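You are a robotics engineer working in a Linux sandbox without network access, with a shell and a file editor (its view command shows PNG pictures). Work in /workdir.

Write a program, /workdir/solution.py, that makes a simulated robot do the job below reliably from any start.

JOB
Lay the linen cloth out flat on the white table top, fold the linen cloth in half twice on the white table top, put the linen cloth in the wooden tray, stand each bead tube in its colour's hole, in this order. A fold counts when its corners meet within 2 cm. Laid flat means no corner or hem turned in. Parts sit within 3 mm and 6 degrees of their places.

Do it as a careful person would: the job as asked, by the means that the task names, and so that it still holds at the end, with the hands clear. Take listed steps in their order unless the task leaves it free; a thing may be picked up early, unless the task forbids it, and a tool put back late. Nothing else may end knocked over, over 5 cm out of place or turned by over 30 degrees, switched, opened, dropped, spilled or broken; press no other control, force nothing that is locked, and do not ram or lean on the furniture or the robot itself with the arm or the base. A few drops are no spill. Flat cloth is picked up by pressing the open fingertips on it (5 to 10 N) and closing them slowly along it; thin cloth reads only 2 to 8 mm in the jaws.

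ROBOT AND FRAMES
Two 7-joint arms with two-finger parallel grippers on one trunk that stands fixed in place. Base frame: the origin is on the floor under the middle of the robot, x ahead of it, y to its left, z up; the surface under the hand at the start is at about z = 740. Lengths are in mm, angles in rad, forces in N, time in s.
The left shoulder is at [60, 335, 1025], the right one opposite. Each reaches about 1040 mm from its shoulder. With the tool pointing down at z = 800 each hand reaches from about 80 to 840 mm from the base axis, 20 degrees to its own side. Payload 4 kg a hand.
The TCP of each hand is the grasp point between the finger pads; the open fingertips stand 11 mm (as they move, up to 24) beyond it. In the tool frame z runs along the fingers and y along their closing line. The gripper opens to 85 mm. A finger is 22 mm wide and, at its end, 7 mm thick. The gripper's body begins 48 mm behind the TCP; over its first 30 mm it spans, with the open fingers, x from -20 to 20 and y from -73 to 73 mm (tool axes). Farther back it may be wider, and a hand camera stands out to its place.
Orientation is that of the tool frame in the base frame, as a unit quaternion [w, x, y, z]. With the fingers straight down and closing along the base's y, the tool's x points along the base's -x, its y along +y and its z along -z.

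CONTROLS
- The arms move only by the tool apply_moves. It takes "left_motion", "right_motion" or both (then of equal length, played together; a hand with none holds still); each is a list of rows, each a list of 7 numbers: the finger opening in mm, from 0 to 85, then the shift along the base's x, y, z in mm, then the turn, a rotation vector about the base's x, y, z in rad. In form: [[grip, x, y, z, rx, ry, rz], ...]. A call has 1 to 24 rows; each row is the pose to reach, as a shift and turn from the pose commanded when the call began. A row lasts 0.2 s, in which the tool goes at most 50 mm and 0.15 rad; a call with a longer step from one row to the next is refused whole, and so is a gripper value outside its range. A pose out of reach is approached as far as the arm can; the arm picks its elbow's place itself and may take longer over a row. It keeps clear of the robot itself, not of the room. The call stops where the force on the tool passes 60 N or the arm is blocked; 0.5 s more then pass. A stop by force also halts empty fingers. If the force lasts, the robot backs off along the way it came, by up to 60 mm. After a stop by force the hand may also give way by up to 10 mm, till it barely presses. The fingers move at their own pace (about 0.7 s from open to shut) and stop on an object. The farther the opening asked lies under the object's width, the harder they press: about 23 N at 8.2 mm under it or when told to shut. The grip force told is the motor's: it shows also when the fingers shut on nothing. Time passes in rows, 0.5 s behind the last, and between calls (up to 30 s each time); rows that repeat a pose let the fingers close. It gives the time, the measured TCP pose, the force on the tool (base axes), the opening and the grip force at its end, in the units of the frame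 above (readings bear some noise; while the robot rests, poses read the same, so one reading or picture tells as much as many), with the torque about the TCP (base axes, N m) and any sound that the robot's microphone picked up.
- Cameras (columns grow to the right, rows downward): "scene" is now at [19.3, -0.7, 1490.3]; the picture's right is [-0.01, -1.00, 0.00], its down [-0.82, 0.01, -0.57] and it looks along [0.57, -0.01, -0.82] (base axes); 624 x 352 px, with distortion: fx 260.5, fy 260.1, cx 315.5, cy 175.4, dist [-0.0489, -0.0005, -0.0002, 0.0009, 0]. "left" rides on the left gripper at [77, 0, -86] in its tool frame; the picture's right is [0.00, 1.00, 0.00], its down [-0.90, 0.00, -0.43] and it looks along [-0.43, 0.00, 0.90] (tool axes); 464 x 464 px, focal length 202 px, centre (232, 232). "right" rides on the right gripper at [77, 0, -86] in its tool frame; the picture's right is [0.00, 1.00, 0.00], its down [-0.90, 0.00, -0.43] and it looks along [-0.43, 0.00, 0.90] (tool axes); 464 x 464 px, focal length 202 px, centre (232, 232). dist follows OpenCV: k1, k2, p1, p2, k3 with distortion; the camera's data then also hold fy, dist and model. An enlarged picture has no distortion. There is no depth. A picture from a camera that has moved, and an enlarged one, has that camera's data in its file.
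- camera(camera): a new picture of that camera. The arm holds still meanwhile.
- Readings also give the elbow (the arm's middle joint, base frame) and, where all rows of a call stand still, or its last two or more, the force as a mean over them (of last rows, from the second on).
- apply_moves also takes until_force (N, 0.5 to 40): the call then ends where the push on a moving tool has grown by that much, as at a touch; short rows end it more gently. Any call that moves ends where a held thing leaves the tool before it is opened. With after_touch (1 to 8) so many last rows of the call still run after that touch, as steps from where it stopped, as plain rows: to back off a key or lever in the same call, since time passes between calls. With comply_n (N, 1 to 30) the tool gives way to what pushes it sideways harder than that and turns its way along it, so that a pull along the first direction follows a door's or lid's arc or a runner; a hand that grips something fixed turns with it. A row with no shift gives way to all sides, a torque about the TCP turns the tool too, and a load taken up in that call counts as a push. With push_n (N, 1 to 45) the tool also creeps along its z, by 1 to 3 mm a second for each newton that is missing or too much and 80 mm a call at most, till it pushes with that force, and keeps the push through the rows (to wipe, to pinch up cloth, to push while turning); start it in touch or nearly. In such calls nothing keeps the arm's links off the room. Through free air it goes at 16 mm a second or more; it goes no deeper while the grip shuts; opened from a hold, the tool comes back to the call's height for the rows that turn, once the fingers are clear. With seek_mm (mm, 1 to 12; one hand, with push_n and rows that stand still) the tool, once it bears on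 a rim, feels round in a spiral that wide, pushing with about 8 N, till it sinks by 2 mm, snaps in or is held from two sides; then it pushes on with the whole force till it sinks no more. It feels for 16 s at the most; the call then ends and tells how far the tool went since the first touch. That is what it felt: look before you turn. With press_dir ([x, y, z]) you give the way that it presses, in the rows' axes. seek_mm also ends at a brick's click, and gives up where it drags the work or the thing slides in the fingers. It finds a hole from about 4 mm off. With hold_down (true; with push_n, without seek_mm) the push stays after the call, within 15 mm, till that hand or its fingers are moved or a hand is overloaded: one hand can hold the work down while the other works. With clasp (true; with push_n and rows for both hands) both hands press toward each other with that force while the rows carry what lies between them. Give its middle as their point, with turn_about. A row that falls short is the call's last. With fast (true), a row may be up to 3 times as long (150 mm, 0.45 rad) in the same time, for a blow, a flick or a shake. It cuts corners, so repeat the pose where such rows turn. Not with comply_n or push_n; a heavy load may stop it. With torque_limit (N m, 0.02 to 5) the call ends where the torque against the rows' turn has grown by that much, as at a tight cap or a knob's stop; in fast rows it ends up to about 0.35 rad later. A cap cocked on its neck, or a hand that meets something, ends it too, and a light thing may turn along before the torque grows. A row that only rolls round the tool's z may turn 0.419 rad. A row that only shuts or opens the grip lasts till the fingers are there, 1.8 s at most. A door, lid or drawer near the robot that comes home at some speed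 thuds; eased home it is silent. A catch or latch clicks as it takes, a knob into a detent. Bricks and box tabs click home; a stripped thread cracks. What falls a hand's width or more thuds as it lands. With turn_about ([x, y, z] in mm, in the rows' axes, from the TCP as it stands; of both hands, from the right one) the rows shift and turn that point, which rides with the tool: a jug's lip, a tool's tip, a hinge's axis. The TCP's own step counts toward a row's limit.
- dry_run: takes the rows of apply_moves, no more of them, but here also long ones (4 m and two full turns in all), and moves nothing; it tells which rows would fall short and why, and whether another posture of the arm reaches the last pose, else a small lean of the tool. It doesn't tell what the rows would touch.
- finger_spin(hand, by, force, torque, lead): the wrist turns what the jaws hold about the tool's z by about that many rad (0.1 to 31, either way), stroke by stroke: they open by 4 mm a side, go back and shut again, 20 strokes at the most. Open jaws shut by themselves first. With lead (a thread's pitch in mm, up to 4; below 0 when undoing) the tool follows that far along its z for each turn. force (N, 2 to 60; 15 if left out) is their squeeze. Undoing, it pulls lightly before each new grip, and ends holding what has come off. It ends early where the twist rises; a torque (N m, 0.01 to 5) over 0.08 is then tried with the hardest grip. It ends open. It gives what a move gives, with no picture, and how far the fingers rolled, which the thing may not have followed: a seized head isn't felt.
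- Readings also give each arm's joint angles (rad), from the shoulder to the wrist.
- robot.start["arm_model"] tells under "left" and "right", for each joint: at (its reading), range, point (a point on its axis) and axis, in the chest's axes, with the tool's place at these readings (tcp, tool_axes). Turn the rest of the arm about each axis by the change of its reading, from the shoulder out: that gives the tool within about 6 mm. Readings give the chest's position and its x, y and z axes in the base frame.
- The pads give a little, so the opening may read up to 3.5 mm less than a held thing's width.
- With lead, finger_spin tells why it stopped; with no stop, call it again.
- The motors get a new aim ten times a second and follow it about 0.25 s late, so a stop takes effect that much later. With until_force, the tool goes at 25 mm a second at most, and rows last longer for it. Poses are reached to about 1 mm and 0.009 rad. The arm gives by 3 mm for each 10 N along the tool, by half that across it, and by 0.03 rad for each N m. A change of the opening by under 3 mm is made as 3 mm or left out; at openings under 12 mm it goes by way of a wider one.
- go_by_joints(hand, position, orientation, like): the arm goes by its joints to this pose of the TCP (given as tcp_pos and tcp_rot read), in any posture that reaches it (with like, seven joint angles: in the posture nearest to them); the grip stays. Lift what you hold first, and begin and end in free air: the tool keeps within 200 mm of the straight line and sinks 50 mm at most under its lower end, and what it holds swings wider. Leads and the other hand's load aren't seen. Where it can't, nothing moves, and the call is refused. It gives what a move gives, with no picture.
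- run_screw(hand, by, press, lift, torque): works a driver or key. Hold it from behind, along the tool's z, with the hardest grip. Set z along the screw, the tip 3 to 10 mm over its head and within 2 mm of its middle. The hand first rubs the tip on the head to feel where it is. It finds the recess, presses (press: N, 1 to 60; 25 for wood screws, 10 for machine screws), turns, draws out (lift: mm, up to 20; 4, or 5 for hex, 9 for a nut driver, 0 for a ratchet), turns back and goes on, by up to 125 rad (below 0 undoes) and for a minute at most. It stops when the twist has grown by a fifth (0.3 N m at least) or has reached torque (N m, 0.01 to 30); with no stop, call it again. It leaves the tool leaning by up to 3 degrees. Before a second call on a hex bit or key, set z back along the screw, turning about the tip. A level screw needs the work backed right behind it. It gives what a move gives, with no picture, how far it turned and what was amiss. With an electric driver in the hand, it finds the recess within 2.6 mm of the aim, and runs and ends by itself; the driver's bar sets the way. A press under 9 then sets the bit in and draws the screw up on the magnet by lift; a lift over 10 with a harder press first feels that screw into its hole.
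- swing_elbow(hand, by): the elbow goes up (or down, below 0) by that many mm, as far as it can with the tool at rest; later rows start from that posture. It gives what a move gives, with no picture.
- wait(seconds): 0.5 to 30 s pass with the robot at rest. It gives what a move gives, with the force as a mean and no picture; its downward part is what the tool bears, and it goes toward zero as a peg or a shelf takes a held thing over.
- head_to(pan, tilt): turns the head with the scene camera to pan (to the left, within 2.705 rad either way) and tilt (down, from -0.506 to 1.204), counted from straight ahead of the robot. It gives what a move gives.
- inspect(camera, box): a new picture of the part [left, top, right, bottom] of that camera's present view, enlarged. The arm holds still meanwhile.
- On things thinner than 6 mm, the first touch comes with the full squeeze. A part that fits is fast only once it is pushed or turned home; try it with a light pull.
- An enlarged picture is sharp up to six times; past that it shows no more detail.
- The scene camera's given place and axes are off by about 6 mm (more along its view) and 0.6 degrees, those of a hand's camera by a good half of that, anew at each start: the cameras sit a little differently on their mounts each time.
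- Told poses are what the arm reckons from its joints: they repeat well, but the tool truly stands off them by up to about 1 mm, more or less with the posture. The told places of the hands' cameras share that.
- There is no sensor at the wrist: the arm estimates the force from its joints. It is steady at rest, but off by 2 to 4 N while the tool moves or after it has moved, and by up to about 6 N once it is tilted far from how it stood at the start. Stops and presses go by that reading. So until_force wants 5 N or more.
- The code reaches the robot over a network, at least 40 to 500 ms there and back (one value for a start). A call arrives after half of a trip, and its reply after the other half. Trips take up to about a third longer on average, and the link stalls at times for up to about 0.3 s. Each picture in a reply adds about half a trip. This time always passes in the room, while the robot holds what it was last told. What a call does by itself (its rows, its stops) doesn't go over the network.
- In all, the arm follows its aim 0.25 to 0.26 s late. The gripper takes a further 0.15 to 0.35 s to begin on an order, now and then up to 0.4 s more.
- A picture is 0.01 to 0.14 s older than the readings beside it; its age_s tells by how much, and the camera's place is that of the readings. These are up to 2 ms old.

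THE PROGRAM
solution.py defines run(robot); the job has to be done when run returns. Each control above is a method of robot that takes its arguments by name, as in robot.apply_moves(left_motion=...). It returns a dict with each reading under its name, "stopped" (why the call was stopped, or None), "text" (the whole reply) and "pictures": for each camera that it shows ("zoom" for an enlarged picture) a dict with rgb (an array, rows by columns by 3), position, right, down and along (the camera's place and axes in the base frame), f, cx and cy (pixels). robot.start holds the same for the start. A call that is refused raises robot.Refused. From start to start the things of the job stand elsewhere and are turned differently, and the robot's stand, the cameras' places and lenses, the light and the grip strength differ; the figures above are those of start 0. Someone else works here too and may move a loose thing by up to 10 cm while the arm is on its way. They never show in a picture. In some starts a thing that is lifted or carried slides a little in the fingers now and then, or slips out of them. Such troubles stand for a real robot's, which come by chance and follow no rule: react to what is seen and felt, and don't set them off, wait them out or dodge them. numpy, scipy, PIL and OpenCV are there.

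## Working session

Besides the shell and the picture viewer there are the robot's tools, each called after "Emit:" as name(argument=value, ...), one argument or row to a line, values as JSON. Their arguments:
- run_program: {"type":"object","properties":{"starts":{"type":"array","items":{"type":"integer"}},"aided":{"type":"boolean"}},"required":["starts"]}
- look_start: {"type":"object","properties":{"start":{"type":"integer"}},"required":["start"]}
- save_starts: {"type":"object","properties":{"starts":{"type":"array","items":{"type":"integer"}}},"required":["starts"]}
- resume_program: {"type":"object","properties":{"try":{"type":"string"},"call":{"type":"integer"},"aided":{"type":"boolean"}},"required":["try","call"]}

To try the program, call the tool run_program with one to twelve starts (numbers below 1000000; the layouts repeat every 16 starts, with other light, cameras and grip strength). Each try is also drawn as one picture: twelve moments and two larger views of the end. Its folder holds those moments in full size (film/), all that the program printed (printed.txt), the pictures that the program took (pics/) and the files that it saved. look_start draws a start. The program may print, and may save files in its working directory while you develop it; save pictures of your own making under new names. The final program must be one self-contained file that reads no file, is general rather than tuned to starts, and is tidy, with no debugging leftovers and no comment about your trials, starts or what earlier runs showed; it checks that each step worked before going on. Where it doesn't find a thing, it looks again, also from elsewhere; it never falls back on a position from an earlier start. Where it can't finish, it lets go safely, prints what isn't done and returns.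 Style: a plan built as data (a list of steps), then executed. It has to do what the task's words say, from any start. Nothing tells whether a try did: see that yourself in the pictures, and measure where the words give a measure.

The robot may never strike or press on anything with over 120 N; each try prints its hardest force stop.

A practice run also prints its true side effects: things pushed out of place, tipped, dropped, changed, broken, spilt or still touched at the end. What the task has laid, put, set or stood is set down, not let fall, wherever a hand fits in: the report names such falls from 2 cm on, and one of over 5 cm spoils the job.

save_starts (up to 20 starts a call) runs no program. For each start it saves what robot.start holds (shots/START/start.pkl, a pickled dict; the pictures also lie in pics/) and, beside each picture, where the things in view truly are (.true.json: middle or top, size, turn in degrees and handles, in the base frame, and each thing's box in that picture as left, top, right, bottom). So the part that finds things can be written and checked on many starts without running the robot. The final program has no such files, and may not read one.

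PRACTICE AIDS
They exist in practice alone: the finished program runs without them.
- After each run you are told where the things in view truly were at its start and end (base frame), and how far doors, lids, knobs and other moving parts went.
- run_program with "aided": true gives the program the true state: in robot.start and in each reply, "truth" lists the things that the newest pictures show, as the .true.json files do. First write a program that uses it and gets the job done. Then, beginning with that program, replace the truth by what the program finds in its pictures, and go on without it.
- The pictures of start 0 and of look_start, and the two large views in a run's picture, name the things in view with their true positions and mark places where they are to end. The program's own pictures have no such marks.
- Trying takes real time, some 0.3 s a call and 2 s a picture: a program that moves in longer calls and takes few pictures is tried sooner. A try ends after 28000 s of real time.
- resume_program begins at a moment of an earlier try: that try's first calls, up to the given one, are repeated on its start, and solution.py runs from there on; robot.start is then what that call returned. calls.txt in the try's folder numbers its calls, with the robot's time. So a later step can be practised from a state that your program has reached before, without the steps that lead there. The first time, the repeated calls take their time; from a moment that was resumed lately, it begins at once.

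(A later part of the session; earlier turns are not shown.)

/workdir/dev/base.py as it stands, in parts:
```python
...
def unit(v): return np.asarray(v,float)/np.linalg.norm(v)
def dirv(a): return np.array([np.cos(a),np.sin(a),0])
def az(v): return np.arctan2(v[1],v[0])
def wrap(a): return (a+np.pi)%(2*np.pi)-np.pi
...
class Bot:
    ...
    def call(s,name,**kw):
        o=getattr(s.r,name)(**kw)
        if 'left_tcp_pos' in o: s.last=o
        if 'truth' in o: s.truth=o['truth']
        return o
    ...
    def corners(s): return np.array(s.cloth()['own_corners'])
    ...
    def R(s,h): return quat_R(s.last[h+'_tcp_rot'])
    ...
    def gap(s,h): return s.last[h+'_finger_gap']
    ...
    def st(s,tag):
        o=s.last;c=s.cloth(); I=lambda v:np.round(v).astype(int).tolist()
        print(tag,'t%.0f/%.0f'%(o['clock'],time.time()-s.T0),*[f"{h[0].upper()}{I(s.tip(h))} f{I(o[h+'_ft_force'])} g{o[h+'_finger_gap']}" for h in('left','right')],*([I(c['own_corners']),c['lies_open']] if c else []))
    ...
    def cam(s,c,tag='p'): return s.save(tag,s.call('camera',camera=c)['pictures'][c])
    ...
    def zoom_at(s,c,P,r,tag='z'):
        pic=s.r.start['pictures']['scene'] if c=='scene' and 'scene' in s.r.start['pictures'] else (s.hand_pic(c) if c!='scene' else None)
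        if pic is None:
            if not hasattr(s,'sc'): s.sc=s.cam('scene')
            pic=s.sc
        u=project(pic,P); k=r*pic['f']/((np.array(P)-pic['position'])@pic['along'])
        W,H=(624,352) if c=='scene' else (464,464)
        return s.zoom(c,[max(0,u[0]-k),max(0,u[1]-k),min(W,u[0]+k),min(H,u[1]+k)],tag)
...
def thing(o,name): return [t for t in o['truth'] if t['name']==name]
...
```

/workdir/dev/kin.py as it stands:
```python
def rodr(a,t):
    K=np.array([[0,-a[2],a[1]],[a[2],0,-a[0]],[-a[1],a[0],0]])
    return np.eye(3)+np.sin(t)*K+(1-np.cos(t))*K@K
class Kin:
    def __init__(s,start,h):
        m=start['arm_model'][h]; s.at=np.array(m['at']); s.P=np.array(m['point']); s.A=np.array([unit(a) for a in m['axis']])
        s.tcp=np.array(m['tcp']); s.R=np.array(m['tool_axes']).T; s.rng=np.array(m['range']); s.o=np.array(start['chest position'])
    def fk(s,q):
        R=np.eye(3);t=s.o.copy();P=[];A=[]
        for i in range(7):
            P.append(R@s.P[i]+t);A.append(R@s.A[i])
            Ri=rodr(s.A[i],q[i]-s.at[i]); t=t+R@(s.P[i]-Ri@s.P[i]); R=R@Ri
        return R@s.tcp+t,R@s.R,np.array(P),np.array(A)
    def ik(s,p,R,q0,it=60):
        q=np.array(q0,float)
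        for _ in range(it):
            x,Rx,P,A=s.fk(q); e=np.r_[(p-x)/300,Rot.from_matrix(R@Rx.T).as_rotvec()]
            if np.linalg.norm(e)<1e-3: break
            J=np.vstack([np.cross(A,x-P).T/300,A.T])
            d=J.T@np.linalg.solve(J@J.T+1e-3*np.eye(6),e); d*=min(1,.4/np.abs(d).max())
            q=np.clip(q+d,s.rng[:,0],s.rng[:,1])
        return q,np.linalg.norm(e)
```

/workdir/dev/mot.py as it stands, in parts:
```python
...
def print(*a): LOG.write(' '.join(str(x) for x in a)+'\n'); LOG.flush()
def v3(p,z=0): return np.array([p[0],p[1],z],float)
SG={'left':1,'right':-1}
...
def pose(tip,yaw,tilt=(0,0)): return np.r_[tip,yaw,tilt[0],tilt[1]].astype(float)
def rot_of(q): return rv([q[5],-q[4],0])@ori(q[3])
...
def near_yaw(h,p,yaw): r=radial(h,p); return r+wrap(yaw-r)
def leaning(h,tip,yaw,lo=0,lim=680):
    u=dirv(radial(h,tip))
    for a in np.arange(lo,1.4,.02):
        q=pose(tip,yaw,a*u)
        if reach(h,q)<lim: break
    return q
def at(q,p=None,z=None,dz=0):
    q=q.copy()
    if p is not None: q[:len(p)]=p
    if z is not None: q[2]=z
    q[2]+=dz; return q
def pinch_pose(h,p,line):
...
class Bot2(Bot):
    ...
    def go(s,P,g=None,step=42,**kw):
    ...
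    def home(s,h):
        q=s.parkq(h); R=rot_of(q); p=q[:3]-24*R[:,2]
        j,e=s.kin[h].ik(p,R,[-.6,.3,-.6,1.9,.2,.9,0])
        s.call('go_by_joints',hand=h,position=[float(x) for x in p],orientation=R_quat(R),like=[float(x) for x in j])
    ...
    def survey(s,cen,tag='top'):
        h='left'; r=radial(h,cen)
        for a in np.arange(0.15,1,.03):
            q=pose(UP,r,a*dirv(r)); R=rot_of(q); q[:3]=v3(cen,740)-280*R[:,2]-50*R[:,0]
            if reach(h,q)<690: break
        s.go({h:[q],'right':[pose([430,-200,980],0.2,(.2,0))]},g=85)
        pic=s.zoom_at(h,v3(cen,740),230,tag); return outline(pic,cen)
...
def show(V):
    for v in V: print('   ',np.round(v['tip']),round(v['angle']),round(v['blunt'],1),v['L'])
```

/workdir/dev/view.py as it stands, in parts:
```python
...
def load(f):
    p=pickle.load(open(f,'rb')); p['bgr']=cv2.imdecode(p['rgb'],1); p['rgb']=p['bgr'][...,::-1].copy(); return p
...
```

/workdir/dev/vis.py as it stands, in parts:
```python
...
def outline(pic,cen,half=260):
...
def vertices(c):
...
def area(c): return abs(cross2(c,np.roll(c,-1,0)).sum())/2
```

```bash
cd /workdir && cat dev/vis.py dev/mot.py dev/view.py dev/mont.py; cat /tmp/exp.py
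```

```text
TZ=740.
def top_view(pic,cen,half,res=1.,z=TZ):
    n=int(2*half/res); g=(np.arange(n)-n/2+.5)*res
    X,Y=np.meshgrid(cen[0]-g,cen[1]-g,indexing='ij')
    P=np.stack([X,Y,np.full_like(X,z)],-1); u=project(pic,P).astype(np.float32)-.5
    return cv2.remap(pic['rgb'],u[...,0],u[...,1],cv2.INTER_LINEAR),P
def on_plane(pic,uv,z=TZ):
    uv=np.asarray(uv,float); x=(uv[...,0]-pic['cx'])/pic['f']; y=(uv[...,1]-pic['cy'])/pic.get('fy',pic['f'])
    if pic.get('dist') is not None:
        q=cv2.undistortPoints(np.stack([x,y],-1).reshape(-1,1,2),np.eye(3),np.array(pic['dist'],float)).reshape(uv.shape); x,y=q[...,0],q[...,1]
    d=pic['along']+x[...,None]*pic['right']+y[...,None]*pic['down']
    return pic['position']+d*((z-pic['position'][2])/d[...,2])[...,None]
def red_mask(rgb):
    f=cv2.GaussianBlur(rgb,(0,0),.7).astype(np.float32)+4
    v=f.min(2); w=np.median(f[v>np.percentile(v,70)],axis=0); f=f/w
    r,g,b=f[...,0],f[...,1],f[...,2]
    return (r>1.3*g)&(r>1.25*b)&(np.abs(g-b)<.2*(r-np.minimum(g,b)))
def outline(pic,cen,half=260):
    im,P=top_view(pic,cen,half)
    m=cv2.morphologyEx(red_mask(im).astype(np.uint8),cv2.MORPH_CLOSE,np.ones((3,3),np.uint8))
    cs=cv2.findContours(m,cv2.RETR_EXTERNAL,cv2.CHAIN_APPROX_NONE)[0]
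    c=max(cs,key=cv2.contourArea)[:,0]
    pts=P[c[:,1],c[:,0],:2]
    if np.sum(pts[:,0]*np.roll(pts[:,1],-1)-pts[:,1]*np.roll(pts[:,0],-1))<0: pts=pts[::-1]
    from scipy.ndimage import gaussian_filter1d
    pts=gaussian_filter1d(pts,1,axis=0,mode='wrap')
    s=np.r_[0,np.cumsum(np.linalg.norm(np.roll(pts,-1,0)-pts,axis=1))]; t=np.arange(0,s[-1],1.)
    return np.stack([np.interp(t,s,np.r_[pts[:,k],pts[0,k]]) for k in(0,1)],1)
def cross2(a,b): return a[...,0]*b[...,1]-a[...,1]*b[...,0]
def vertices(c):
    n=len(c); a=c-np.roll(c,10,0); b=np.roll(c,-10,0)-c
    turn=np.arctan2(cross2(a,b),(a*b).sum(1)); out=[]
    for i in range(n):
        if turn[i]<.5 or turn[i]<turn[np.arange(i-12,i+13)%n].max(): continue
        sides=[]
        for sg in(-1,1):
            L=14
            for k in range(16,300,3):
                q=c[(i+sg*np.arange(4,k))%n]; d=unit(q[-1]-q[0])
                if np.abs(cross2(q-q[0],d)).max()>1.5+.02*k: break
                L=k
            q=c[(i+sg*np.arange(4,min(L,40)))%n]; m=q.mean(0); d=np.linalg.svd(q-m)[2][0]; d*=np.sign(d@(m-c[i])); sides.append((m,d,L))
        (m0,d0,L0),(m1,d1,L1)=sides
        tip=m0+d0*cross2(m1-m0,d1)/cross2(d0,d1)
        out.append(dict(i=i,p=c[i],tip=tip,blunt=np.linalg.norm(tip-c[i]),angle=np.degrees(np.arccos(np.clip(d0@d1,-1,1))),into=unit(d0+d1),L=(L0,L1),d=(d0,d1)))
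    return out
def area(c): return abs(cross2(c,np.roll(c,-1,0)).sum())/2
LOG=open('log.txt','w')
def print(*a): LOG.write(' '.join(str(x) for x in a)+'\n'); LOG.flush()
def v3(p,z=0): return np.array([p[0],p[1],z],float)
SG={'left':1,'right':-1}
def radial(h,p): return az(np.asarray(p)[:2]-SH[h][:2])
def pose(tip,yaw,tilt=(0,0)): return np.r_[tip,yaw,tilt[0],tilt[1]].astype(float)
def rot_of(q): return rv([q[5],-q[4],0])@ori(q[3])
def reach(h,q): return np.linalg.norm(q[:3]-333.5*rot_of(q)[:,2]-SH[h])
def near_yaw(h,p,yaw): r=radial(h,p); return r+wrap(yaw-r)
def leaning(h,tip,yaw,lo=0,lim=680):
    u=dirv(radial(h,tip))
    for a in np.arange(lo,1.4,.02):
        q=pose(tip,yaw,a*u)
        if reach(h,q)<lim: break
    return q
def at(q,p=None,z=None,dz=0):
    q=q.copy()
    if p is not None: q[:len(p)]=p
    if z is not None: q[2]=z
    q[2]+=dz; return q
def pinch_pose(h,p,line):
    r=radial(h,p); best=None
    for d in np.radians(np.arange(-90,91,5)):
        for flip in (0,np.pi):
            rel=wrap(line+d+flip-r)
            if abs(rel)>1.9: continue
            for a in np.arange(0,.9,.03):
                q=pose(v3(p,740),r+rel,a*dirv(r+rel))
                if max(reach(h,q),reach(h,at(q,z=820)))<710:
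                    c=abs(d)+1.5*a+.1*abs(rel)
                    if best is None or c<best[0]: best=(c,q)
                    break
    return best[1]
class Bot2(Bot):
    def __init__(s,r):
        Bot.__init__(s,r); s.kin={h:Kin(r.start,h) for h in SG} if 'arm_model' in r.start else None
    def q(s,h):
        R=s.R(h); z=R[:,2]; a=np.arccos(np.clip(-z[2],-1,1)); t=z[:2]*a/max(np.sin(a),1e-9)
        return pose(s.tip(h),near_yaw(h,s.tip(h),az((rv([t[1],-t[0],0]).T@R)[:,0])),t)
    def go(s,P,g=None,step=42,**kw):
        if g is not None:
            for h in P: s.grip[h]=float(g)
        cur={h:s.q(h) for h in P}; W={h:[] for h in P}
        for i in range(len(next(iter(P.values())))):
            n=1
            for h in P:
                d=P[h][i]-cur[h]; turn=abs(d[3])+np.linalg.norm(d[4:])
                n=max(n,int(np.ceil((np.linalg.norm(d[:3])+24*np.linalg.norm(d[4:]))/step)),int(np.ceil(turn/.135)))
            for h in P:
                for k in range(1,n+1):
                    q=cur[h]+(P[h][i]-cur[h])*k/n; R=rot_of(q); W[h].append((q[:3]-24*R[:,2],R,None))
                cur[h]=P[h][i]
        return s.path(W,step=50,rstep=.149,**kw)
    def home(s,h):
        q=s.parkq(h); R=rot_of(q); p=q[:3]-24*R[:,2]
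        j,e=s.kin[h].ik(p,R,[-.6,.3,-.6,1.9,.2,.9,0])
        s.call('go_by_joints',hand=h,position=[float(x) for x in p],orientation=R_quat(R),like=[float(x) for x in j])
    def parkq(s,h): return pose([420,SG[h]*380,1000],0,(.2,0))
    def survey(s,cen,tag='top'):
        h='left'; r=radial(h,cen)
        for a in np.arange(0.15,1,.03):
            q=pose(UP,r,a*dirv(r)); R=rot_of(q); q[:3]=v3(cen,740)-280*R[:,2]-50*R[:,0]
            if reach(h,q)<690: break
        s.go({h:[q],'right':[pose([430,-200,980],0.2,(.2,0))]},g=85)
        pic=s.zoom_at(h,v3(cen,740),230,tag); return outline(pic,cen)
    def grab(s,h,v,g=26,f=7,depth=16,refine=True):
        p=v['tip']+depth*v['into']; q=pinch_pose(h,p,az(v['into'])); R=rot_of(q)
        hov=at(q,q[:3]-90*R[:,2]-20*R[:,0])
        s.go({h:[at(s.q(h),z=max(s.q(h)[2],880)),at(hov,z=max(hov[2],880)),hov]},g=60)
        if refine:
            pic=s.zoom_at(h,v3(p,740),90,'close'); V=vertices(outline(pic,p,110)); v=min(V,key=lambda w:np.linalg.norm(w['tip']-v['tip']))
            p=v['tip']+depth*v['into']; q=at(q,p); print('refined',np.round(v['tip']),round(v['angle']),v['L'],np.round(q,2))
        low=11*np.sin(np.linalg.norm(q[4:]))
        s.go({h:[at(q,z=790),at(q,z=790),at(q,z=746+low)]},g=g)
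        s.call('apply_moves',**{h+'_motion':[[x,0,0,0,0,0,0] for x in [g,g,g,g,g*.75,g*.5,0,0]]},push_n=f,press_dir=[0,0,-1]); s.grip[h]=0; s.st('pinch')
        return wrap(q[3]-az(v['into']))
def show(V):
    for v in V: print('   ',np.round(v['tip']),round(v['angle']),round(v['blunt'],1),v['L'])
import pickle,glob,cv2,numpy as np,sys,os
sys.path.insert(0,'/workdir/dev')
from base import project
from mont import mont
def load(f):
    p=pickle.load(open(f,'rb')); p['bgr']=cv2.imdecode(p['rgb'],1); p['rgb']=p['bgr'][...,::-1].copy(); return p
def corners(p):
    c=[t for t in (p.get('truth') or []) if t['name']=='linen cloth']
    return np.array(c[0]['own_corners']) if c else None
def marked(f,lab=None):
    p=load(f); im=p['bgr'].copy(); C=corners(p)
    if C is not None:
        for i,u in enumerate(project(p,C)):
            if np.abs(u).max()<5000:
                cv2.circle(im,(int(u[0]),int(u[1])),7,(0,255,0),1); cv2.putText(im,str(i),(int(u[0])+7,int(u[1])),0,.5,(0,200,0),1)
    cv2.putText(im,lab or (f.split('/')[-2][-7:]+' '+os.path.basename(f)[1:-4]),(3,16),0,.6,(255,80,0),2)
    return im
if __name__=='__main__':
    a=sys.argv[1:]; W,H=map(int,a[1].split('x'))
    mont([marked(f) for f in a[2:]],int(a[0]),os.environ.get('O','/tmp/a.png'),W,H)
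import sys,cv2,numpy as np,os
def mont(files,cols,out='/tmp/a.png',W=None,H=None):
    ims=[cv2.imread(f) if isinstance(f,str) else f for f in files]
    W=W or max(i.shape[1] for i in ims);H=H or max(i.shape[0] for i in ims)
    T=[]
    for f,i in zip(files,ims):
        s=min(W/i.shape[1],H/i.shape[0]); i=cv2.resize(i,None,fx=s,fy=s,interpolation=cv2.INTER_AREA if s<1 else cv2.INTER_CUBIC)[:H,:W]
        t=np.zeros((H,W,3),np.uint8);t[:i.shape[0],:i.shape[1]]=i
        if isinstance(f,str): cv2.putText(t,os.path.basename(f)[:-4],(3,14),0,.5,(255,0,0),1)
        T.append(t)
    while len(T)%cols:T.append(np.zeros((H,W,3),np.uint8))
    cv2.imwrite(out,np.vstack([np.hstack(T[i:i+cols]) for i in range(0,len(T),cols)]))
if __name__=='__main__':
    a=sys.argv[1:]; cols=int(a[0]); W=H=None
    if 'x' in a[1] and a[1][0].isdigit() and '.' not in a[1]: W,H=map(int,a[1].split('x')); a=a[1:]
    mont(a[1:],cols,os.environ.get('O','/tmp/a.png'),W,H)
def run(robot):
    b=Bot2(robot); rng=np.random.default_rng(int(robot.start['pictures']['scene']['rgb'].astype(int).sum()))
    b.home('left'); h='left'
    for k in range(10):
        i=(0,3)[k%2]; C=b.corners(); tip=C[i,:2]
        depth=rng.choice([16,22,28]); g=float(rng.choice([24,32,44])); st=rng.choice([4,10]); f=float(rng.choice([6,10])); lean=rng.choice([0,0,.35])
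        yaw=1.1
        q=pose(v3(tip,740),yaw); R=rot_of(q)
        b.go({h:[at(b.q(h),z=max(840,b.q(h)[2])),at(q,q[:3]-100*R[:,2]-35*R[:,0])]},g=60)
        pic=b.zoom_at(h,v3(tip,740),90,'close'); V=vertices(outline(pic,tip,110)); v=min(V,key=lambda w:np.linalg.norm(w['tip']-tip))
        err=v['tip']-tip
        if np.linalg.norm(err)>12: print('skip',err); continue
        p=tip+depth*v['into']; yaw=az(-v['into']); 
        if abs(wrap(yaw-.5))>1.7: yaw=wrap(yaw+np.pi)
        q=pose(v3(p,740),yaw,lean*dirv(yaw))
        b.go({h:[at(q,z=790),at(q,z=790),at(q,z=746+11*np.sin(lean))]},g=g)
        t0=b.last['clock']
        b.call('apply_moves',left_motion=[[g,0,0,0,0,0,0]]*3,push_n=f,press_dir=[0,0,-1]); f0=b.force(h)[2]; z0=b.tip(h)[2]
        b.call('apply_moves',left_motion=[[float(x),0,0,0,0,0,0] for x in [g]+list(np.arange(g-st,11,-st))+[0,0]],push_n=f,press_dir=[0,0,-1]); b.grip[h]=0
        g1=b.gap(h); f1=b.force(h)[2]; dt=b.last['clock']-t0; c1=b.corners()[i]-b.tip(h)
        b.go({h:[at(q,z=800)]},step=20); g2=b.gap(h); c2=b.corners()[i]-b.tip(h)
        print('T',i,depth,g,st,f,lean,'|',round(v['angle']),np.round(err),round(C[i,2]),'|',round(f0,1),round(z0,1),round(f1,1),round(dt,1),'|',g1,g2,np.round(c1@rot_of(q)),np.round(c2@rot_of(q)))
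        b.go({h:[at(q,z=748)]},step=20); b.go({h:[b.q(h)]*3+[at(b.q(h),dz=90)]},g=30)
```

View /workdir/start0/pics/000_scene.png

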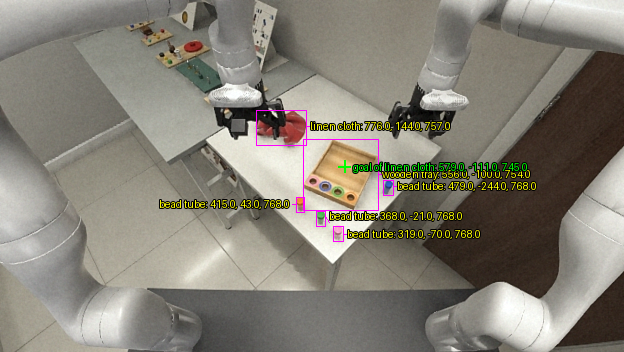

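```bash
cd /workdir && python3 -c "
import json
t=json.load(open('shots/7/pics/000_scene.true.json'))
print(json.dumps(t)[:3500])
"; ls shots/7/pics runs/007_start7 | head -40; python3 dev/mont.py 4 468x264 $(for i in $(seq 0 15); do echo shots/$i/pics/000_scene.png; done)
```

```text
{"time_s": 0.0, "things": [{"name": "linen cloth", "centre": [562.0, 198.0, 757.0], "corners": [[498.0, 289.0, 748.0], [528.0, 105.0, 744.0], [670.0, 163.0, 757.0], [555.0, 320.0, 741.0]], "top_z": 793.0, "own_corners": [[555.0, 320.0, 741.0], [534.0, 204.0, 743.0], [505.0, 167.0, 741.0], [665.0, 238.0, 741.0]], "lies_open": 0.31, "box": [238, 150, 300, 194]}, {"name": "white table top", "top": [672.0, 23.0, 740.0], "size": [680.0, 625.0], "yaw": -90.0}, {"name": "wooden tray", "top": [522.0, -59.0, 745.0], "size": [174.0, 174.0], "yaw": -122.0}, {"name": "wooden tray", "centre": [543.0, -72.0, 754.0], "size": [184.0, 234.0, 28.0], "yaw": -122.0, "tilt": 0, "foot_top_z": [740.0, 768.0], "box": [310, 148, 397, 228]}, {"name": "bead tube", "centre": [769.0, -193.0, 768.0], "size": [24.0, 24.0, 56.0], "yaw": 133.0, "tilt": 0, "foot_top_z": [740.0, 796.0], "box": [384, 127, 393, 142]}, {"name": "bead tube", "centre": [413.0, -243.0, 768.0], "size": [24.0, 24.0, 56.0], "yaw": -49.0, "tilt": 0, "foot_top_z": [740.0, 796.0], "box": [407, 215, 420, 231]}, {"name": "bead tube", "centre": [583.0, -264.0, 768.0], "size": [24.0, 24.0, 56.0], "yaw": 102.0, "tilt": 0, "foot_top_z": [740.0, 796.0], "box": [408, 169, 420, 184]}, {"name": "bead tube", "centre": [692.0, -252.0, 768.0], "size": [24.0, 24.0, 56.0], "yaw": 149.0, "tilt": 0, "foot_top_z": [740.0, 796.0], "box": [402, 144, 412, 159]}, {"name": "cone holder", "centre": [513.0, 468.0, 774.0], "size": [50.0, 50.0, 46.0], "yaw": -90.0, "tilt": 0, "foot_top_z":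 [751.0, 797.0], "box": [183, 169, 199, 186]}, {"name": "tension disc", "centre": [577.0, 468.0, 762.0], "size": [30.0, 30.0, 7.0], "yaw": -90.0, "tilt": 0, "foot_top_z": [759.0, 766.0], "box": [192, 159, 201, 166]}, {"name": "violet cord cone", "centre": [693.0, 468.0, 813.0], "size": [52.0, 52.0, 125.0], "yaw": -90.0, "tilt": 0, "foot_top_z": [751.0, 876.0], "box": [193, 112, 215, 145]}, {"name": "tension weight", "centre": [629.0, 468.0, 759.0], "size": [21.0, 21.0, 16.0], "yaw": -90.0, "tilt": 0, "foot_top_z": [751.0, 767.0], "box": [199, 148, 206, 155]}]}
runs/007_start7:
calls.txt
d001_close.pkl
d002_close.pkl
d003_close.pkl
d004_close.pkl
d005_close.pkl
d006_close.pkl
d007_close.pkl
d008_close.pkl
d009_close.pkl
d010_close.pkl
film
film.png
log.txt
pics
printed.txt
solution.py

shots/7/pics:
000_left.json
000_left.png
000_left.true.json
000_right.json
000_right.png
000_right.true.json
000_scene.json
000_scene.png
000_scene.true.json
```

View /tmp/a.png

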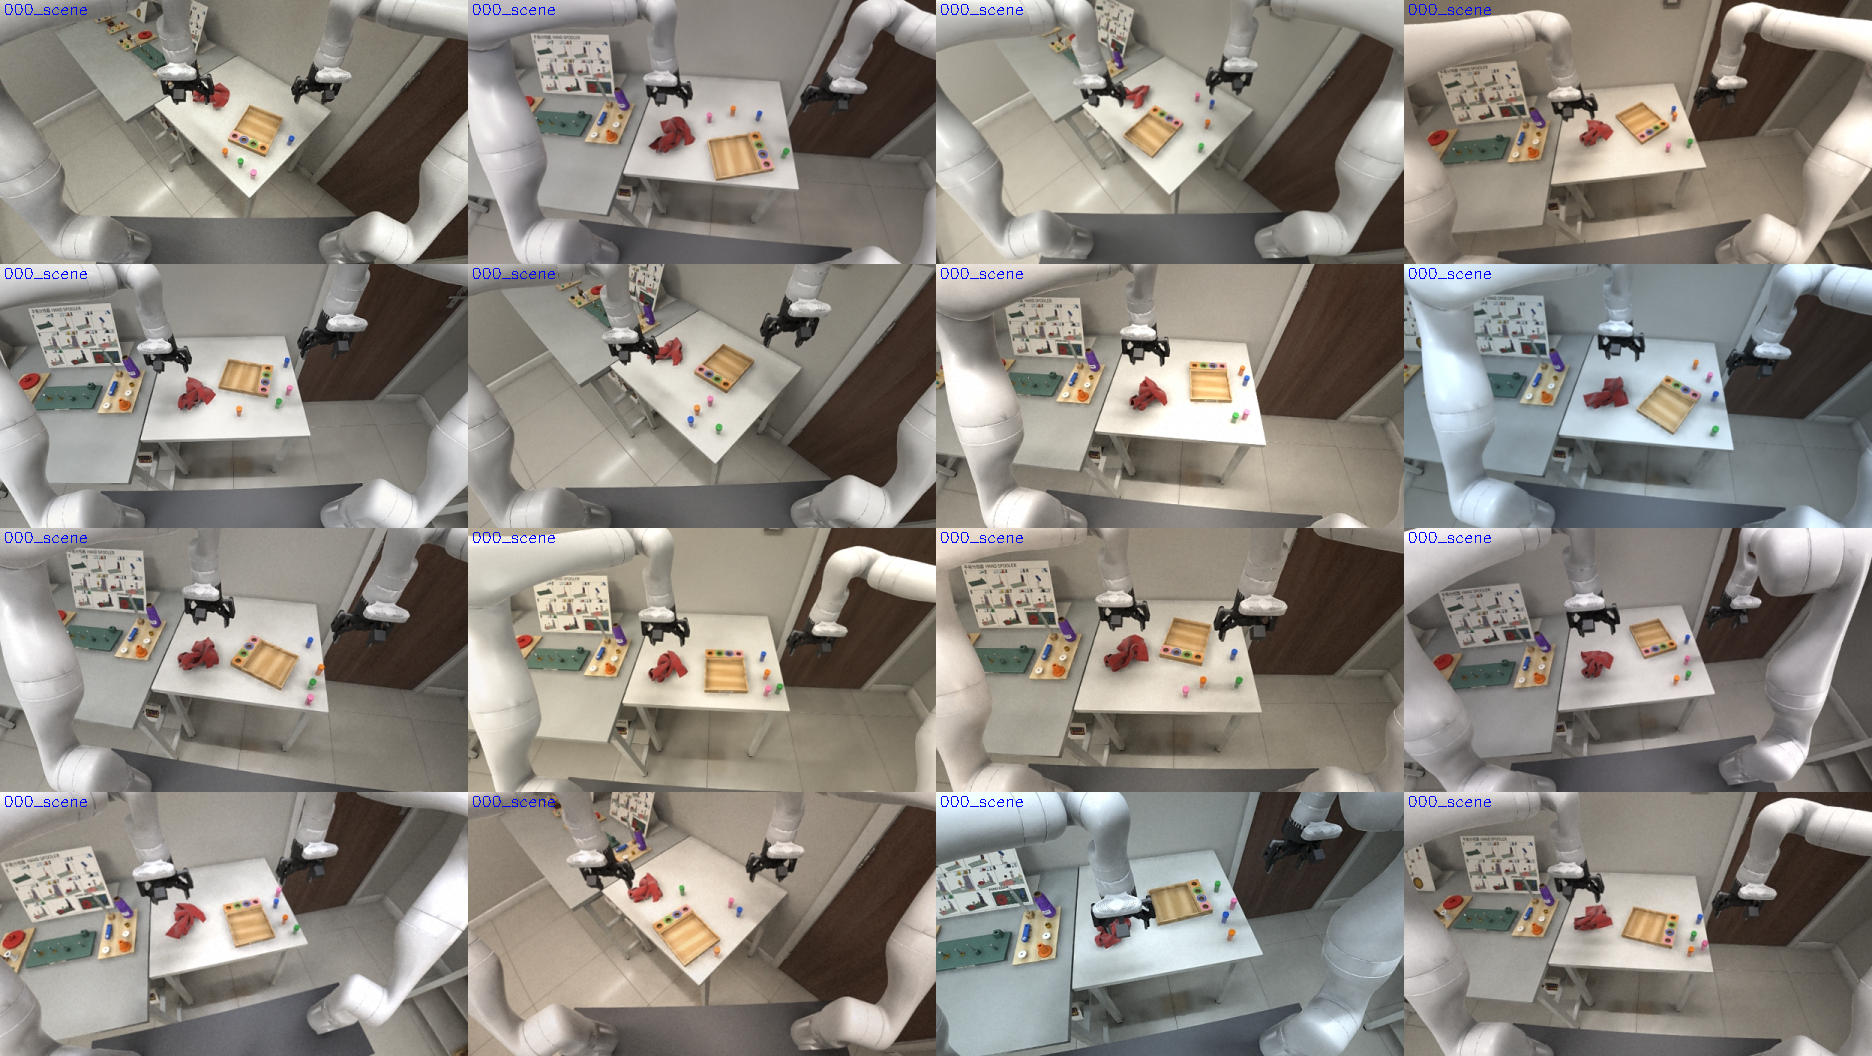

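```bash
cd /workdir && cat > /tmp/exp.py <<'EOF'
def table(b):
    t=thing(b.r.start,'white table top')[0]; y=np.radians(t['yaw']); left=-dirv(y); back=dirv(y+np.pi/2)
    o=v3(t['top'])+340*left-312.5*back
    return o,-left,back
def nip(b,h,q,g=40,f=9):
    low=11*np.sin(np.linalg.norm(q[4:]))
    b.go({h:[at(q,z=795),at(q,z=795),at(q,z=746+low)]},g=g)
    b.call('apply_moves',**{h+'_motion':[[float(x),0,0,0,0,0,0] for x in [g,g,g,g]+list(np.arange(g-10,11,-10))+[0,0]]},push_n=f,press_dir=[0,0,-1]); b.grip[h]=0
def grab(b,h,tip,into,depth=22):
    for k in range(3):
        q=pinch_pose(h,tip+depth*into,az(into)); R=rot_of(q)
        hov=at(q,q[:3]-100*R[:,2]-25*R[:,0])
        b.go({h:[at(b.q(h),z=max(b.q(h)[2],850)),at(hov,z=max(hov[2],850)),hov]},g=60)
        pic=b.zoom_at(h,v3(tip,740),90,'close'); V=vertices(outline(pic,tip,110)); v=min(V,key=lambda w:np.linalg.norm(w['tip']-tip))
        tip,into=v['tip'],v['into']; q=pinch_pose(h,tip+depth*into,az(into))
        nip(b,h,q); b.go({h:[at(q,z=775)]},step=20); b.st('grab %s ang %d q%s'%(h,v['angle'],np.round(q[3:],2)))
        if b.gap(h)>1.2: return wrap(q[3]-az(into))
def run(robot):
    b=Bot2(robot); rng=np.random.default_rng(int(robot.start['pictures']['scene']['rgb'].astype(int).sum()))
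    o,rt,bk=table(b); b.truth=robot.start['truth']
    way=rng.choice([1,-1]); rel=rng.choice(['press','air','low']); print('way',way,rel)
    b.home('left'); b.home('right')
    C=b.corners(); off={}
    off['left']=grab(b,'left',C[0,:2],unit(C[:,:2].mean(0)-C[0,:2]))
    q=b.q('left'); b.go({'left':[at(q,q[:2]+[-25,35],z=770)]},step=15)
    b.cam('left'); C=b.corners()
    off['right']=grab(b,'right',C[3,:2],unit(C[:,:2].mean(0)-C[3,:2]))
    trail=-way*bk
    def pair(s,z,span,lim=690):
        P={}
        for h,sg in(('left',-1),('right',1)):
            p=o+150*rt+s*bk+sg*span/2*rt; p[2]=z
            P[h]=leaning(h,p,near_yaw(h,p,az(trail-sg*rt)+(np.pi if way>0 else 0)),lim=lim)
        return P
    def seq(L): return {h:[p[h] for p in L] for h in SG}
    s0=10 if way>0 else 370
    b.go({h:[leaning(h,at(b.q(h),z=950)[:3],b.q(h)[3])] for h in SG},step=30); b.st('up')
    b.go(seq([pair(s0,1020,190)]),step=30); b.st('hang')
    b.go(seq([pair(s0,1020,330)]),step=8,until_force=6); span=np.linalg.norm(b.tip('left')-b.tip('right')); b.st('taut %d'%span)
    span-=6
    b.go(seq([pair(s0,1020,span)])); b.call('wait',seconds=1); b.zoom_at('scene',o+150*rt+s0*bk+[0,0,880],250,'hang')
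    L=[pair(s0,985,span),pair(s0+way*110,910,span),pair(s0+way*220,810,span),pair(s0+way*290,765,span),pair(s0+way*335,{'press':745,'air':765,'low':750}[rel],span)]
    b.go(seq(L),step=20); b.st('laid'); b.cam('left','laidL');b.cam('right','laidR')
    if rel=='press':
        for h in SG: b.call('apply_moves',**{h+'_motion':[[float(x),0,0,0,0,0,0] for x in [0,0,14,24,34,44,44]]},push_n=5,press_dir=[0,0,-1]); b.grip[h]=44
    else: b.go({h:[b.q(h)]*4 for h in SG},g=44)
    b.go({h:[at(b.q(h),dz=30),leaning(h,at(b.q(h),dz=110)[:3],b.q(h)[3])] for h in SG},step=25); b.cam('left','rel'); b.st('rel')
    b.go({'right':[pose([430,-200,980],0.2,(.2,0))]})
    c=b.survey(b.corners().mean(0)); b.st('end'); print(area(c)); show(vertices(c))
EOF
cat dev/base.py dev/kin.py dev/vis.py dev/mot.py /tmp/exp.py > solution.py
```

```text
(no output)
```

Emit:
run_program(
  starts=[7,23,39,55,71,87],
  aided=true,
)

```text
start 7: the program ran to its end; ended at 89 s after 30 calls; force stops 0; side effects: none; picture: runs/008_start7/film.png
truly, at the start (base frame, mm): linen cloth middle [562.0, 198.0, 757.0], its own corners [[555.0, 320.0, 741.0], [534.0, 204.0, 743.0], [505.0, 167.0, 741.0], [665.0, 238.0, 741.0]], 31% lying open; white table top top [672.0, 23.0, 740.0], turned -90.0 degrees; wooden tray top [522.0, -59.0, 745.0], turned -122.0 degrees; wooden tray middle [543.0, -72.0, 754.0], turned -122.0 degrees; bead tube middle [769.0, -193.0, 768.0], turned 133.0 degrees; bead tube middle [413.0, -243.0, 768.0], turned -49.0 degrees; bead tube middle [583.0, -264.0, 768.0], turned 102.0 degrees; bead tube middle [692.0, -252.0, 768.0], turned 149.0 degrees; cone holder middle [513.0, 468.0, 774.0], turned -90.0 degrees; tension disc middle [577.0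, 468.0, 762.0], turned -90.0 degrees; violet cord cone middle [693.0, 468.0, 813.0], turned -90.0 degrees; tension weight middle [629.0, 468.0, 759.0], turned -90.0 degrees
truly, at the end (base frame, mm): linen cloth middle [498.0, 251.0, 742.0], its own corners [[419.0, 293.0, 742.0], [580.0, 390.0, 740.0], [616.0, 140.0, 741.0], [403.0, 91.0, 751.0]], 84% lying open; white table top top [672.0, 23.0, 740.0], turned -90.0 degrees; wooden tray top [522.0, -59.0, 745.0], turned -122.0 degrees; wooden tray middle [543.0, -72.0, 754.0], turned -122.0 degrees; bead tube middle [769.0, -193.0, 768.0], turned 133.0 degrees; bead tube middle [413.0, -243.0, 768.0], turned -49.0 degrees; bead tube middle [583.0, -264.0, 768.0], turned 102.0 degrees; bead tube middle [692.0, -252.0, 768.0], turned 149.0 degrees; cone holder middle [513.0, 468.0, 774.0], turned -90.0 degrees; tension disc middle [577.0, 468.0, 762.0], turned -90.0 degrees; tension weight middle [629.0, 468.0, 759.0], turned -90.0 degrees; tension disc middle [511.0, 548.0, 762.0], turned -90.0 degrees; spooler parts board middle [605.0, 508.0, 757.0], turned -90.0 degrees; guide arm middle [604.0, 548.0, 765.0], turned -90.0 degrees

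start 23: the program ran to its end; ended at 85 s after 30 calls; force stops 0; side effects: none; picture: runs/008_start23/film.png
truly, at the start (base frame, mm): linen cloth middle [562.0, 198.0, 757.0], its own corners [[555.0, 320.0, 741.0], [534.0, 204.0, 743.0], [505.0, 167.0, 741.0], [665.0, 238.0, 741.0]], 31% lying open; white table top top [672.0, 23.0, 740.0], turned -90.0 degrees; wooden tray top [522.0, -59.0, 745.0], turned -122.0 degrees; wooden tray middle [543.0, -72.0, 754.0], turned -122.0 degrees; bead tube middle [769.0, -193.0, 768.0], turned 133.0 degrees; bead tube middle [413.0, -243.0, 768.0], turned -49.0 degrees; bead tube middle [583.0, -264.0, 768.0], turned 102.0 degrees; bead tube middle [692.0, -252.0, 768.0], turned 149.0 degrees
truly, at the end (base frame, mm): linen cloth middle [600.0, 209.0, 742.0], its own corners [[731.0, 344.0, 742.0], [469.0, 336.0, 745.0], [468.0, 65.0, 741.0], [736.0, 84.0, 741.0]], 92% lying open; white table top top [672.0, 23.0, 740.0], turned -90.0 degrees; wooden tray top [522.0, -59.0, 745.0], turned -122.0 degrees; wooden tray middle [543.0, -72.0, 754.0], turned -122.0 degrees; bead tube middle [769.0, -193.0, 768.0], turned 133.0 degrees; bead tube middle [413.0, -243.0, 768.0], turned -49.0 degrees; bead tube middle [583.0, -264.0, 768.0], turned 102.0 degrees; bead tube middle [692.0, -252.0, 768.0], turned 149.0 degrees; cone holder middle [513.0, 468.0, 774.0], turned -90.0 degrees; tension disc middle [577.0, 468.0, 762.0], turned -90.0 degrees; violet cord cone middle [693.0, 468.0, 813.0], turned -90.0 degrees; tension weight middle [629.0, 468.0, 759.0], turned -90.0 degrees; spooler parts board middle [605.0, 508.0, 757.0], turned -90.0 degrees; tension disc middle [511.0, 548.0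, 762.0], turned -90.0 degrees; guide mast middle [695.0, 548.0, 835.0], turned -90.0 degrees; guide arm middle [604.0, 548.0, 765.0], turned -90.0 degrees

start 39: the program ran to its end; ended at 84 s after 31 calls; force stops 0; side effects: none; picture: runs/008_start39/film.png
truly, at the start (base frame, mm): linen cloth middle [562.0, 198.0, 757.0], its own corners [[555.0, 320.0, 741.0], [534.0, 204.0, 743.0], [505.0, 167.0, 741.0], [665.0, 238.0, 741.0]], 31% lying open; white table top top [672.0, 23.0, 740.0], turned -90.0 degrees; wooden tray top [522.0, -59.0, 745.0], turned -122.0 degrees; wooden tray middle [543.0, -72.0, 754.0], turned -122.0 degrees; bead tube middle [769.0, -193.0, 768.0], turned 133.0 degrees; bead tube middle [413.0, -243.0, 768.0], turned -49.0 degrees; bead tube middle [583.0, -264.0, 768.0], turned 102.0 degrees; bead tube middle [692.0, -252.0, 768.0], turned 149.0 degrees; cone holder middle [513.0, 468.0, 774.0], turned -90.0 degrees; tension disc middle [577.0, 468.0, 762.0], turned -90.0 degrees; violet cord cone middle [693.0, 468.0, 813.0], turned -90.0 degrees; tension weight middle [629.0, 468.0, 759.0], turned -90.0 degrees
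truly, at the end (base frame, mm): linen cloth middle [480.0, 215.0, 742.0], its own corners [[417.0, 296.0, 742.0], [607.0, 345.0, 741.0], [612.0, 73.0, 745.0], [403.0, 129.0, 745.0]], 86% lying open; white table top top [672.0, 23.0, 740.0], turned -90.0 degrees; wooden tray top [522.0, -59.0, 745.0], turned -122.0 degrees; wooden tray middle [543.0, -72.0, 754.0], turned -122.0 degrees; bead tube middle [769.0, -193.0, 768.0], turned 133.0 degrees; bead tube middle [413.0, -243.0, 768.0], turned -49.0 degrees; bead tube middle [583.0, -264.0, 768.0], turned 102.0 degrees; bead tube middle [692.0, -252.0, 768.0], turned 149.0 degrees; cone holder middle [513.0, 468.0, 774.0], turned -90.0 degrees; tension disc middle [577.0, 468.0, 762.0], turned -90.0 degrees; tension weight middle [629.0, 468.0, 759.0], turned -90.0 degrees; tension disc middle [511.0, 548.0, 762.0], turned -90.0 degrees; spooler parts board middle [605.0, 508.0, 757.0], turned -90.0 degrees

start 55: the program ran to its end; ended at 77 s after 30 calls; force stops 0; side effects: none; picture: runs/008_start55/film.png
truly, at the start (base frame, mm): linen cloth middle [562.0, 198.0, 757.0], its own corners [[555.0, 320.0, 741.0], [534.0, 204.0, 743.0], [505.0, 167.0, 741.0], [665.0, 238.0, 741.0]], 31% lying open; white table top top [672.0, 23.0, 740.0], turned -90.0 degrees; wooden tray top [522.0, -59.0, 745.0], turned -122.0 degrees; wooden tray middle [543.0, -72.0, 754.0], turned -122.0 degrees; bead tube middle [769.0, -193.0, 768.0], turned 133.0 degrees; bead tube middle [413.0, -243.0, 768.0], turned -49.0 degrees; bead tube middle [583.0, -264.0, 768.0], turned 102.0 degrees; bead tube middle [692.0, -252.0, 768.0], turned 149.0 degrees; cone holder middle [513.0, 468.0, 774.0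], turned -90.0 degrees; tension disc middle [577.0, 468.0, 762.0], turned -90.0 degrees; violet cord cone middle [693.0, 468.0, 813.0], turned -90.0 degrees; tension weight middle [629.0, 468.0, 759.0], turned -90.0 degrees; spooler parts board middle [605.0, 508.0, 757.0], turned -90.0 degrees
truly, at the end (base frame, mm): linen cloth middle [468.0, 208.0, 743.0], its own corners [[415.0, 314.0, 762.0], [597.0, 334.0, 741.0], [598.0, 67.0, 746.0], [404.0, 129.0, 764.0]], 84% lying open; white table top top [672.0, 23.0, 740.0], turned -90.0 degrees; wooden tray top [522.0, -59.0, 745.0], turned -122.0 degrees; wooden tray middle [543.0, -72.0, 754.0], turned -122.0 degrees; bead tube middle [769.0, -193.0, 768.0], turned 133.0 degrees; bead tube middle [413.0, -243.0, 768.0], turned -49.0 degrees; bead tube middle [583.0, -264.0, 768.0], turned 102.0 degrees; bead tube middle [692.0, -252.0, 768.0], turned 149.0 degrees; cone holder middle [513.0, 468.0, 774.0], turned -90.0 degrees; tension disc middle [577.0, 468.0, 762.0], turned -90.0 degrees; tension weight middle [629.0, 468.0, 759.0], turned -90.0 degrees; tension disc middle [511.0, 548.0, 762.0], turned -90.0 degrees; spooler parts board middle [605.0, 508.0, 757.0], turned -90.0 degrees

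start 71: the program ran to its end; ended at 84 s after 30 calls; force stops 0; side effects: none; picture: runs/008_start71/film.png
truly, at the start (base frame, mm): linen cloth middle [562.0, 198.0, 757.0], its own corners [[555.0, 320.0, 741.0], [534.0, 204.0, 743.0], [505.0, 167.0, 741.0], [665.0, 238.0, 741.0]], 31% lying open; white table top top [672.0, 23.0, 740.0], turned -90.0 degrees; wooden tray top [522.0, -59.0, 745.0], turned -122.0 degrees; wooden tray middle [543.0, -72.0, 754.0], turned -122.0 degrees; bead tube middle [769.0, -193.0, 768.0], turned 133.0 degrees; bead tube middle [413.0, -243.0, 768.0], turned -49.0 degrees; bead tube middle [583.0, -264.0, 768.0], turned 102.0 degrees; bead tube middle [692.0, -252.0, 768.0], turned 149.0 degrees
truly, at the end (base frame, mm): linen cloth middle [462.0, 210.0, 743.0], its own corners [[414.0, 311.0, 766.0], [592.0, 334.0, 741.0], [588.0, 66.0, 746.0], [401.0, 122.0, 764.0]], 82% lying open; white table top top [672.0, 23.0, 740.0], turned -90.0 degrees; wooden tray top [522.0, -59.0, 745.0], turned -122.0 degrees; wooden tray middle [543.0, -72.0, 754.0], turned -122.0 degrees; bead tube middle [769.0, -193.0, 768.0], turned 133.0 degrees; bead tube middle [413.0, -243.0, 768.0], turned -49.0 degrees; bead tube middle [583.0, -264.0, 768.0], turned 102.0 degrees; bead tube middle [692.0, -252.0, 768.0], turned 149.0 degrees; cone holder middle [513.0, 468.0, 774.0], turned -90.0 degrees; tension disc middle [577.0, 468.0, 762.0], turned -90.0 degrees; tension weight middle [629.0, 468.0, 759.0], turned -90.0 degrees; tension disc middle [511.0, 548.0, 762.0], turned -90.0 degrees; spooler parts board middle [605.0, 508.0, 757.0], turned -90.0 degrees

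start 87: the program ran to its end; ended at 85 s after 30 calls; force stops 0; side effects: none; picture: runs/008_start87/film.png
truly, at the start (base frame, mm): linen cloth middle [562.0, 198.0, 757.0], its own corners [[555.0, 320.0, 741.0], [534.0, 204.0, 743.0], [505.0, 167.0, 741.0], [665.0, 238.0, 741.0]], 31% lying open; white table top top [672.0, 23.0, 740.0], turned -90.0 degrees; wooden tray top [522.0, -59.0, 745.0], turned -122.0 degrees; wooden tray middle [543.0, -72.0, 754.0], turned -122.0 degrees; bead tube middle [769.0, -193.0, 768.0], turned 133.0 degrees; bead tube middle [413.0, -243.0, 768.0], turned -49.0 degrees; bead tube middle [583.0, -264.0, 768.0], turned 102.0 degrees; bead tube middle [692.0, -252.0, 768.0], turned 149.0 degrees; cone holder middle [513.0, 468.0, 774.0], turned -90.0 degrees; tension disc middle [577.0, 468.0, 762.0], turned -90.0 degrees; violet cord cone middle [693.0, 468.0, 813.0], turned -90.0 degrees; tension weight middle [629.0, 468.0, 759.0], turned -90.0 degrees; spooler parts board middle [605.0, 508.0, 757.0], turned -90.0 degrees; tension disc middle [511.0, 548.0, 762.0], turned -90.0 degrees
truly, at the end (base frame, mm): linen cloth middle [523.0, 361.0, 751.0], its own corners [[372.0, 299.0, 741.0], [604.0, 309.0, 742.0], [561.0, 346.0, 741.0], [589.0, 286.0, 752.0]], 33% lying open; white table top top [672.0, 23.0, 740.0], turned -90.0 degrees; wooden tray top [522.0, -59.0, 745.0], turned -122.0 degrees; wooden tray middle [543.0, -72.0, 754.0], turned -122.0 degrees; bead tube middle [769.0, -193.0, 768.0], turned 133.0 degrees; bead tube middle [413.0, -243.0, 768.0], turned -49.0 degrees; bead tube middle [583.0, -264.0, 768.0], turned 102.0 degrees; bead tube middle [692.0, -252.0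, 768.0], turned 149.0 degrees; cone holder middle [513.0, 468.0, 774.0], turned -90.0 degrees; tension disc middle [577.0, 468.0, 762.0], turned -90.0 degrees; tension disc middle [511.0, 548.0, 762.0], turned -90.0 degrees; tension weight middle [629.0, 468.0, 759.0], turned -90.0 degrees; violet cord cone middle [693.0, 468.0, 813.0], turned -90.0 degrees; spooler parts board middle [605.0, 508.0, 757.0], turned -90.0 degrees; guide arm middle [604.0, 548.0, 765.0], turned -90.0 degrees
```

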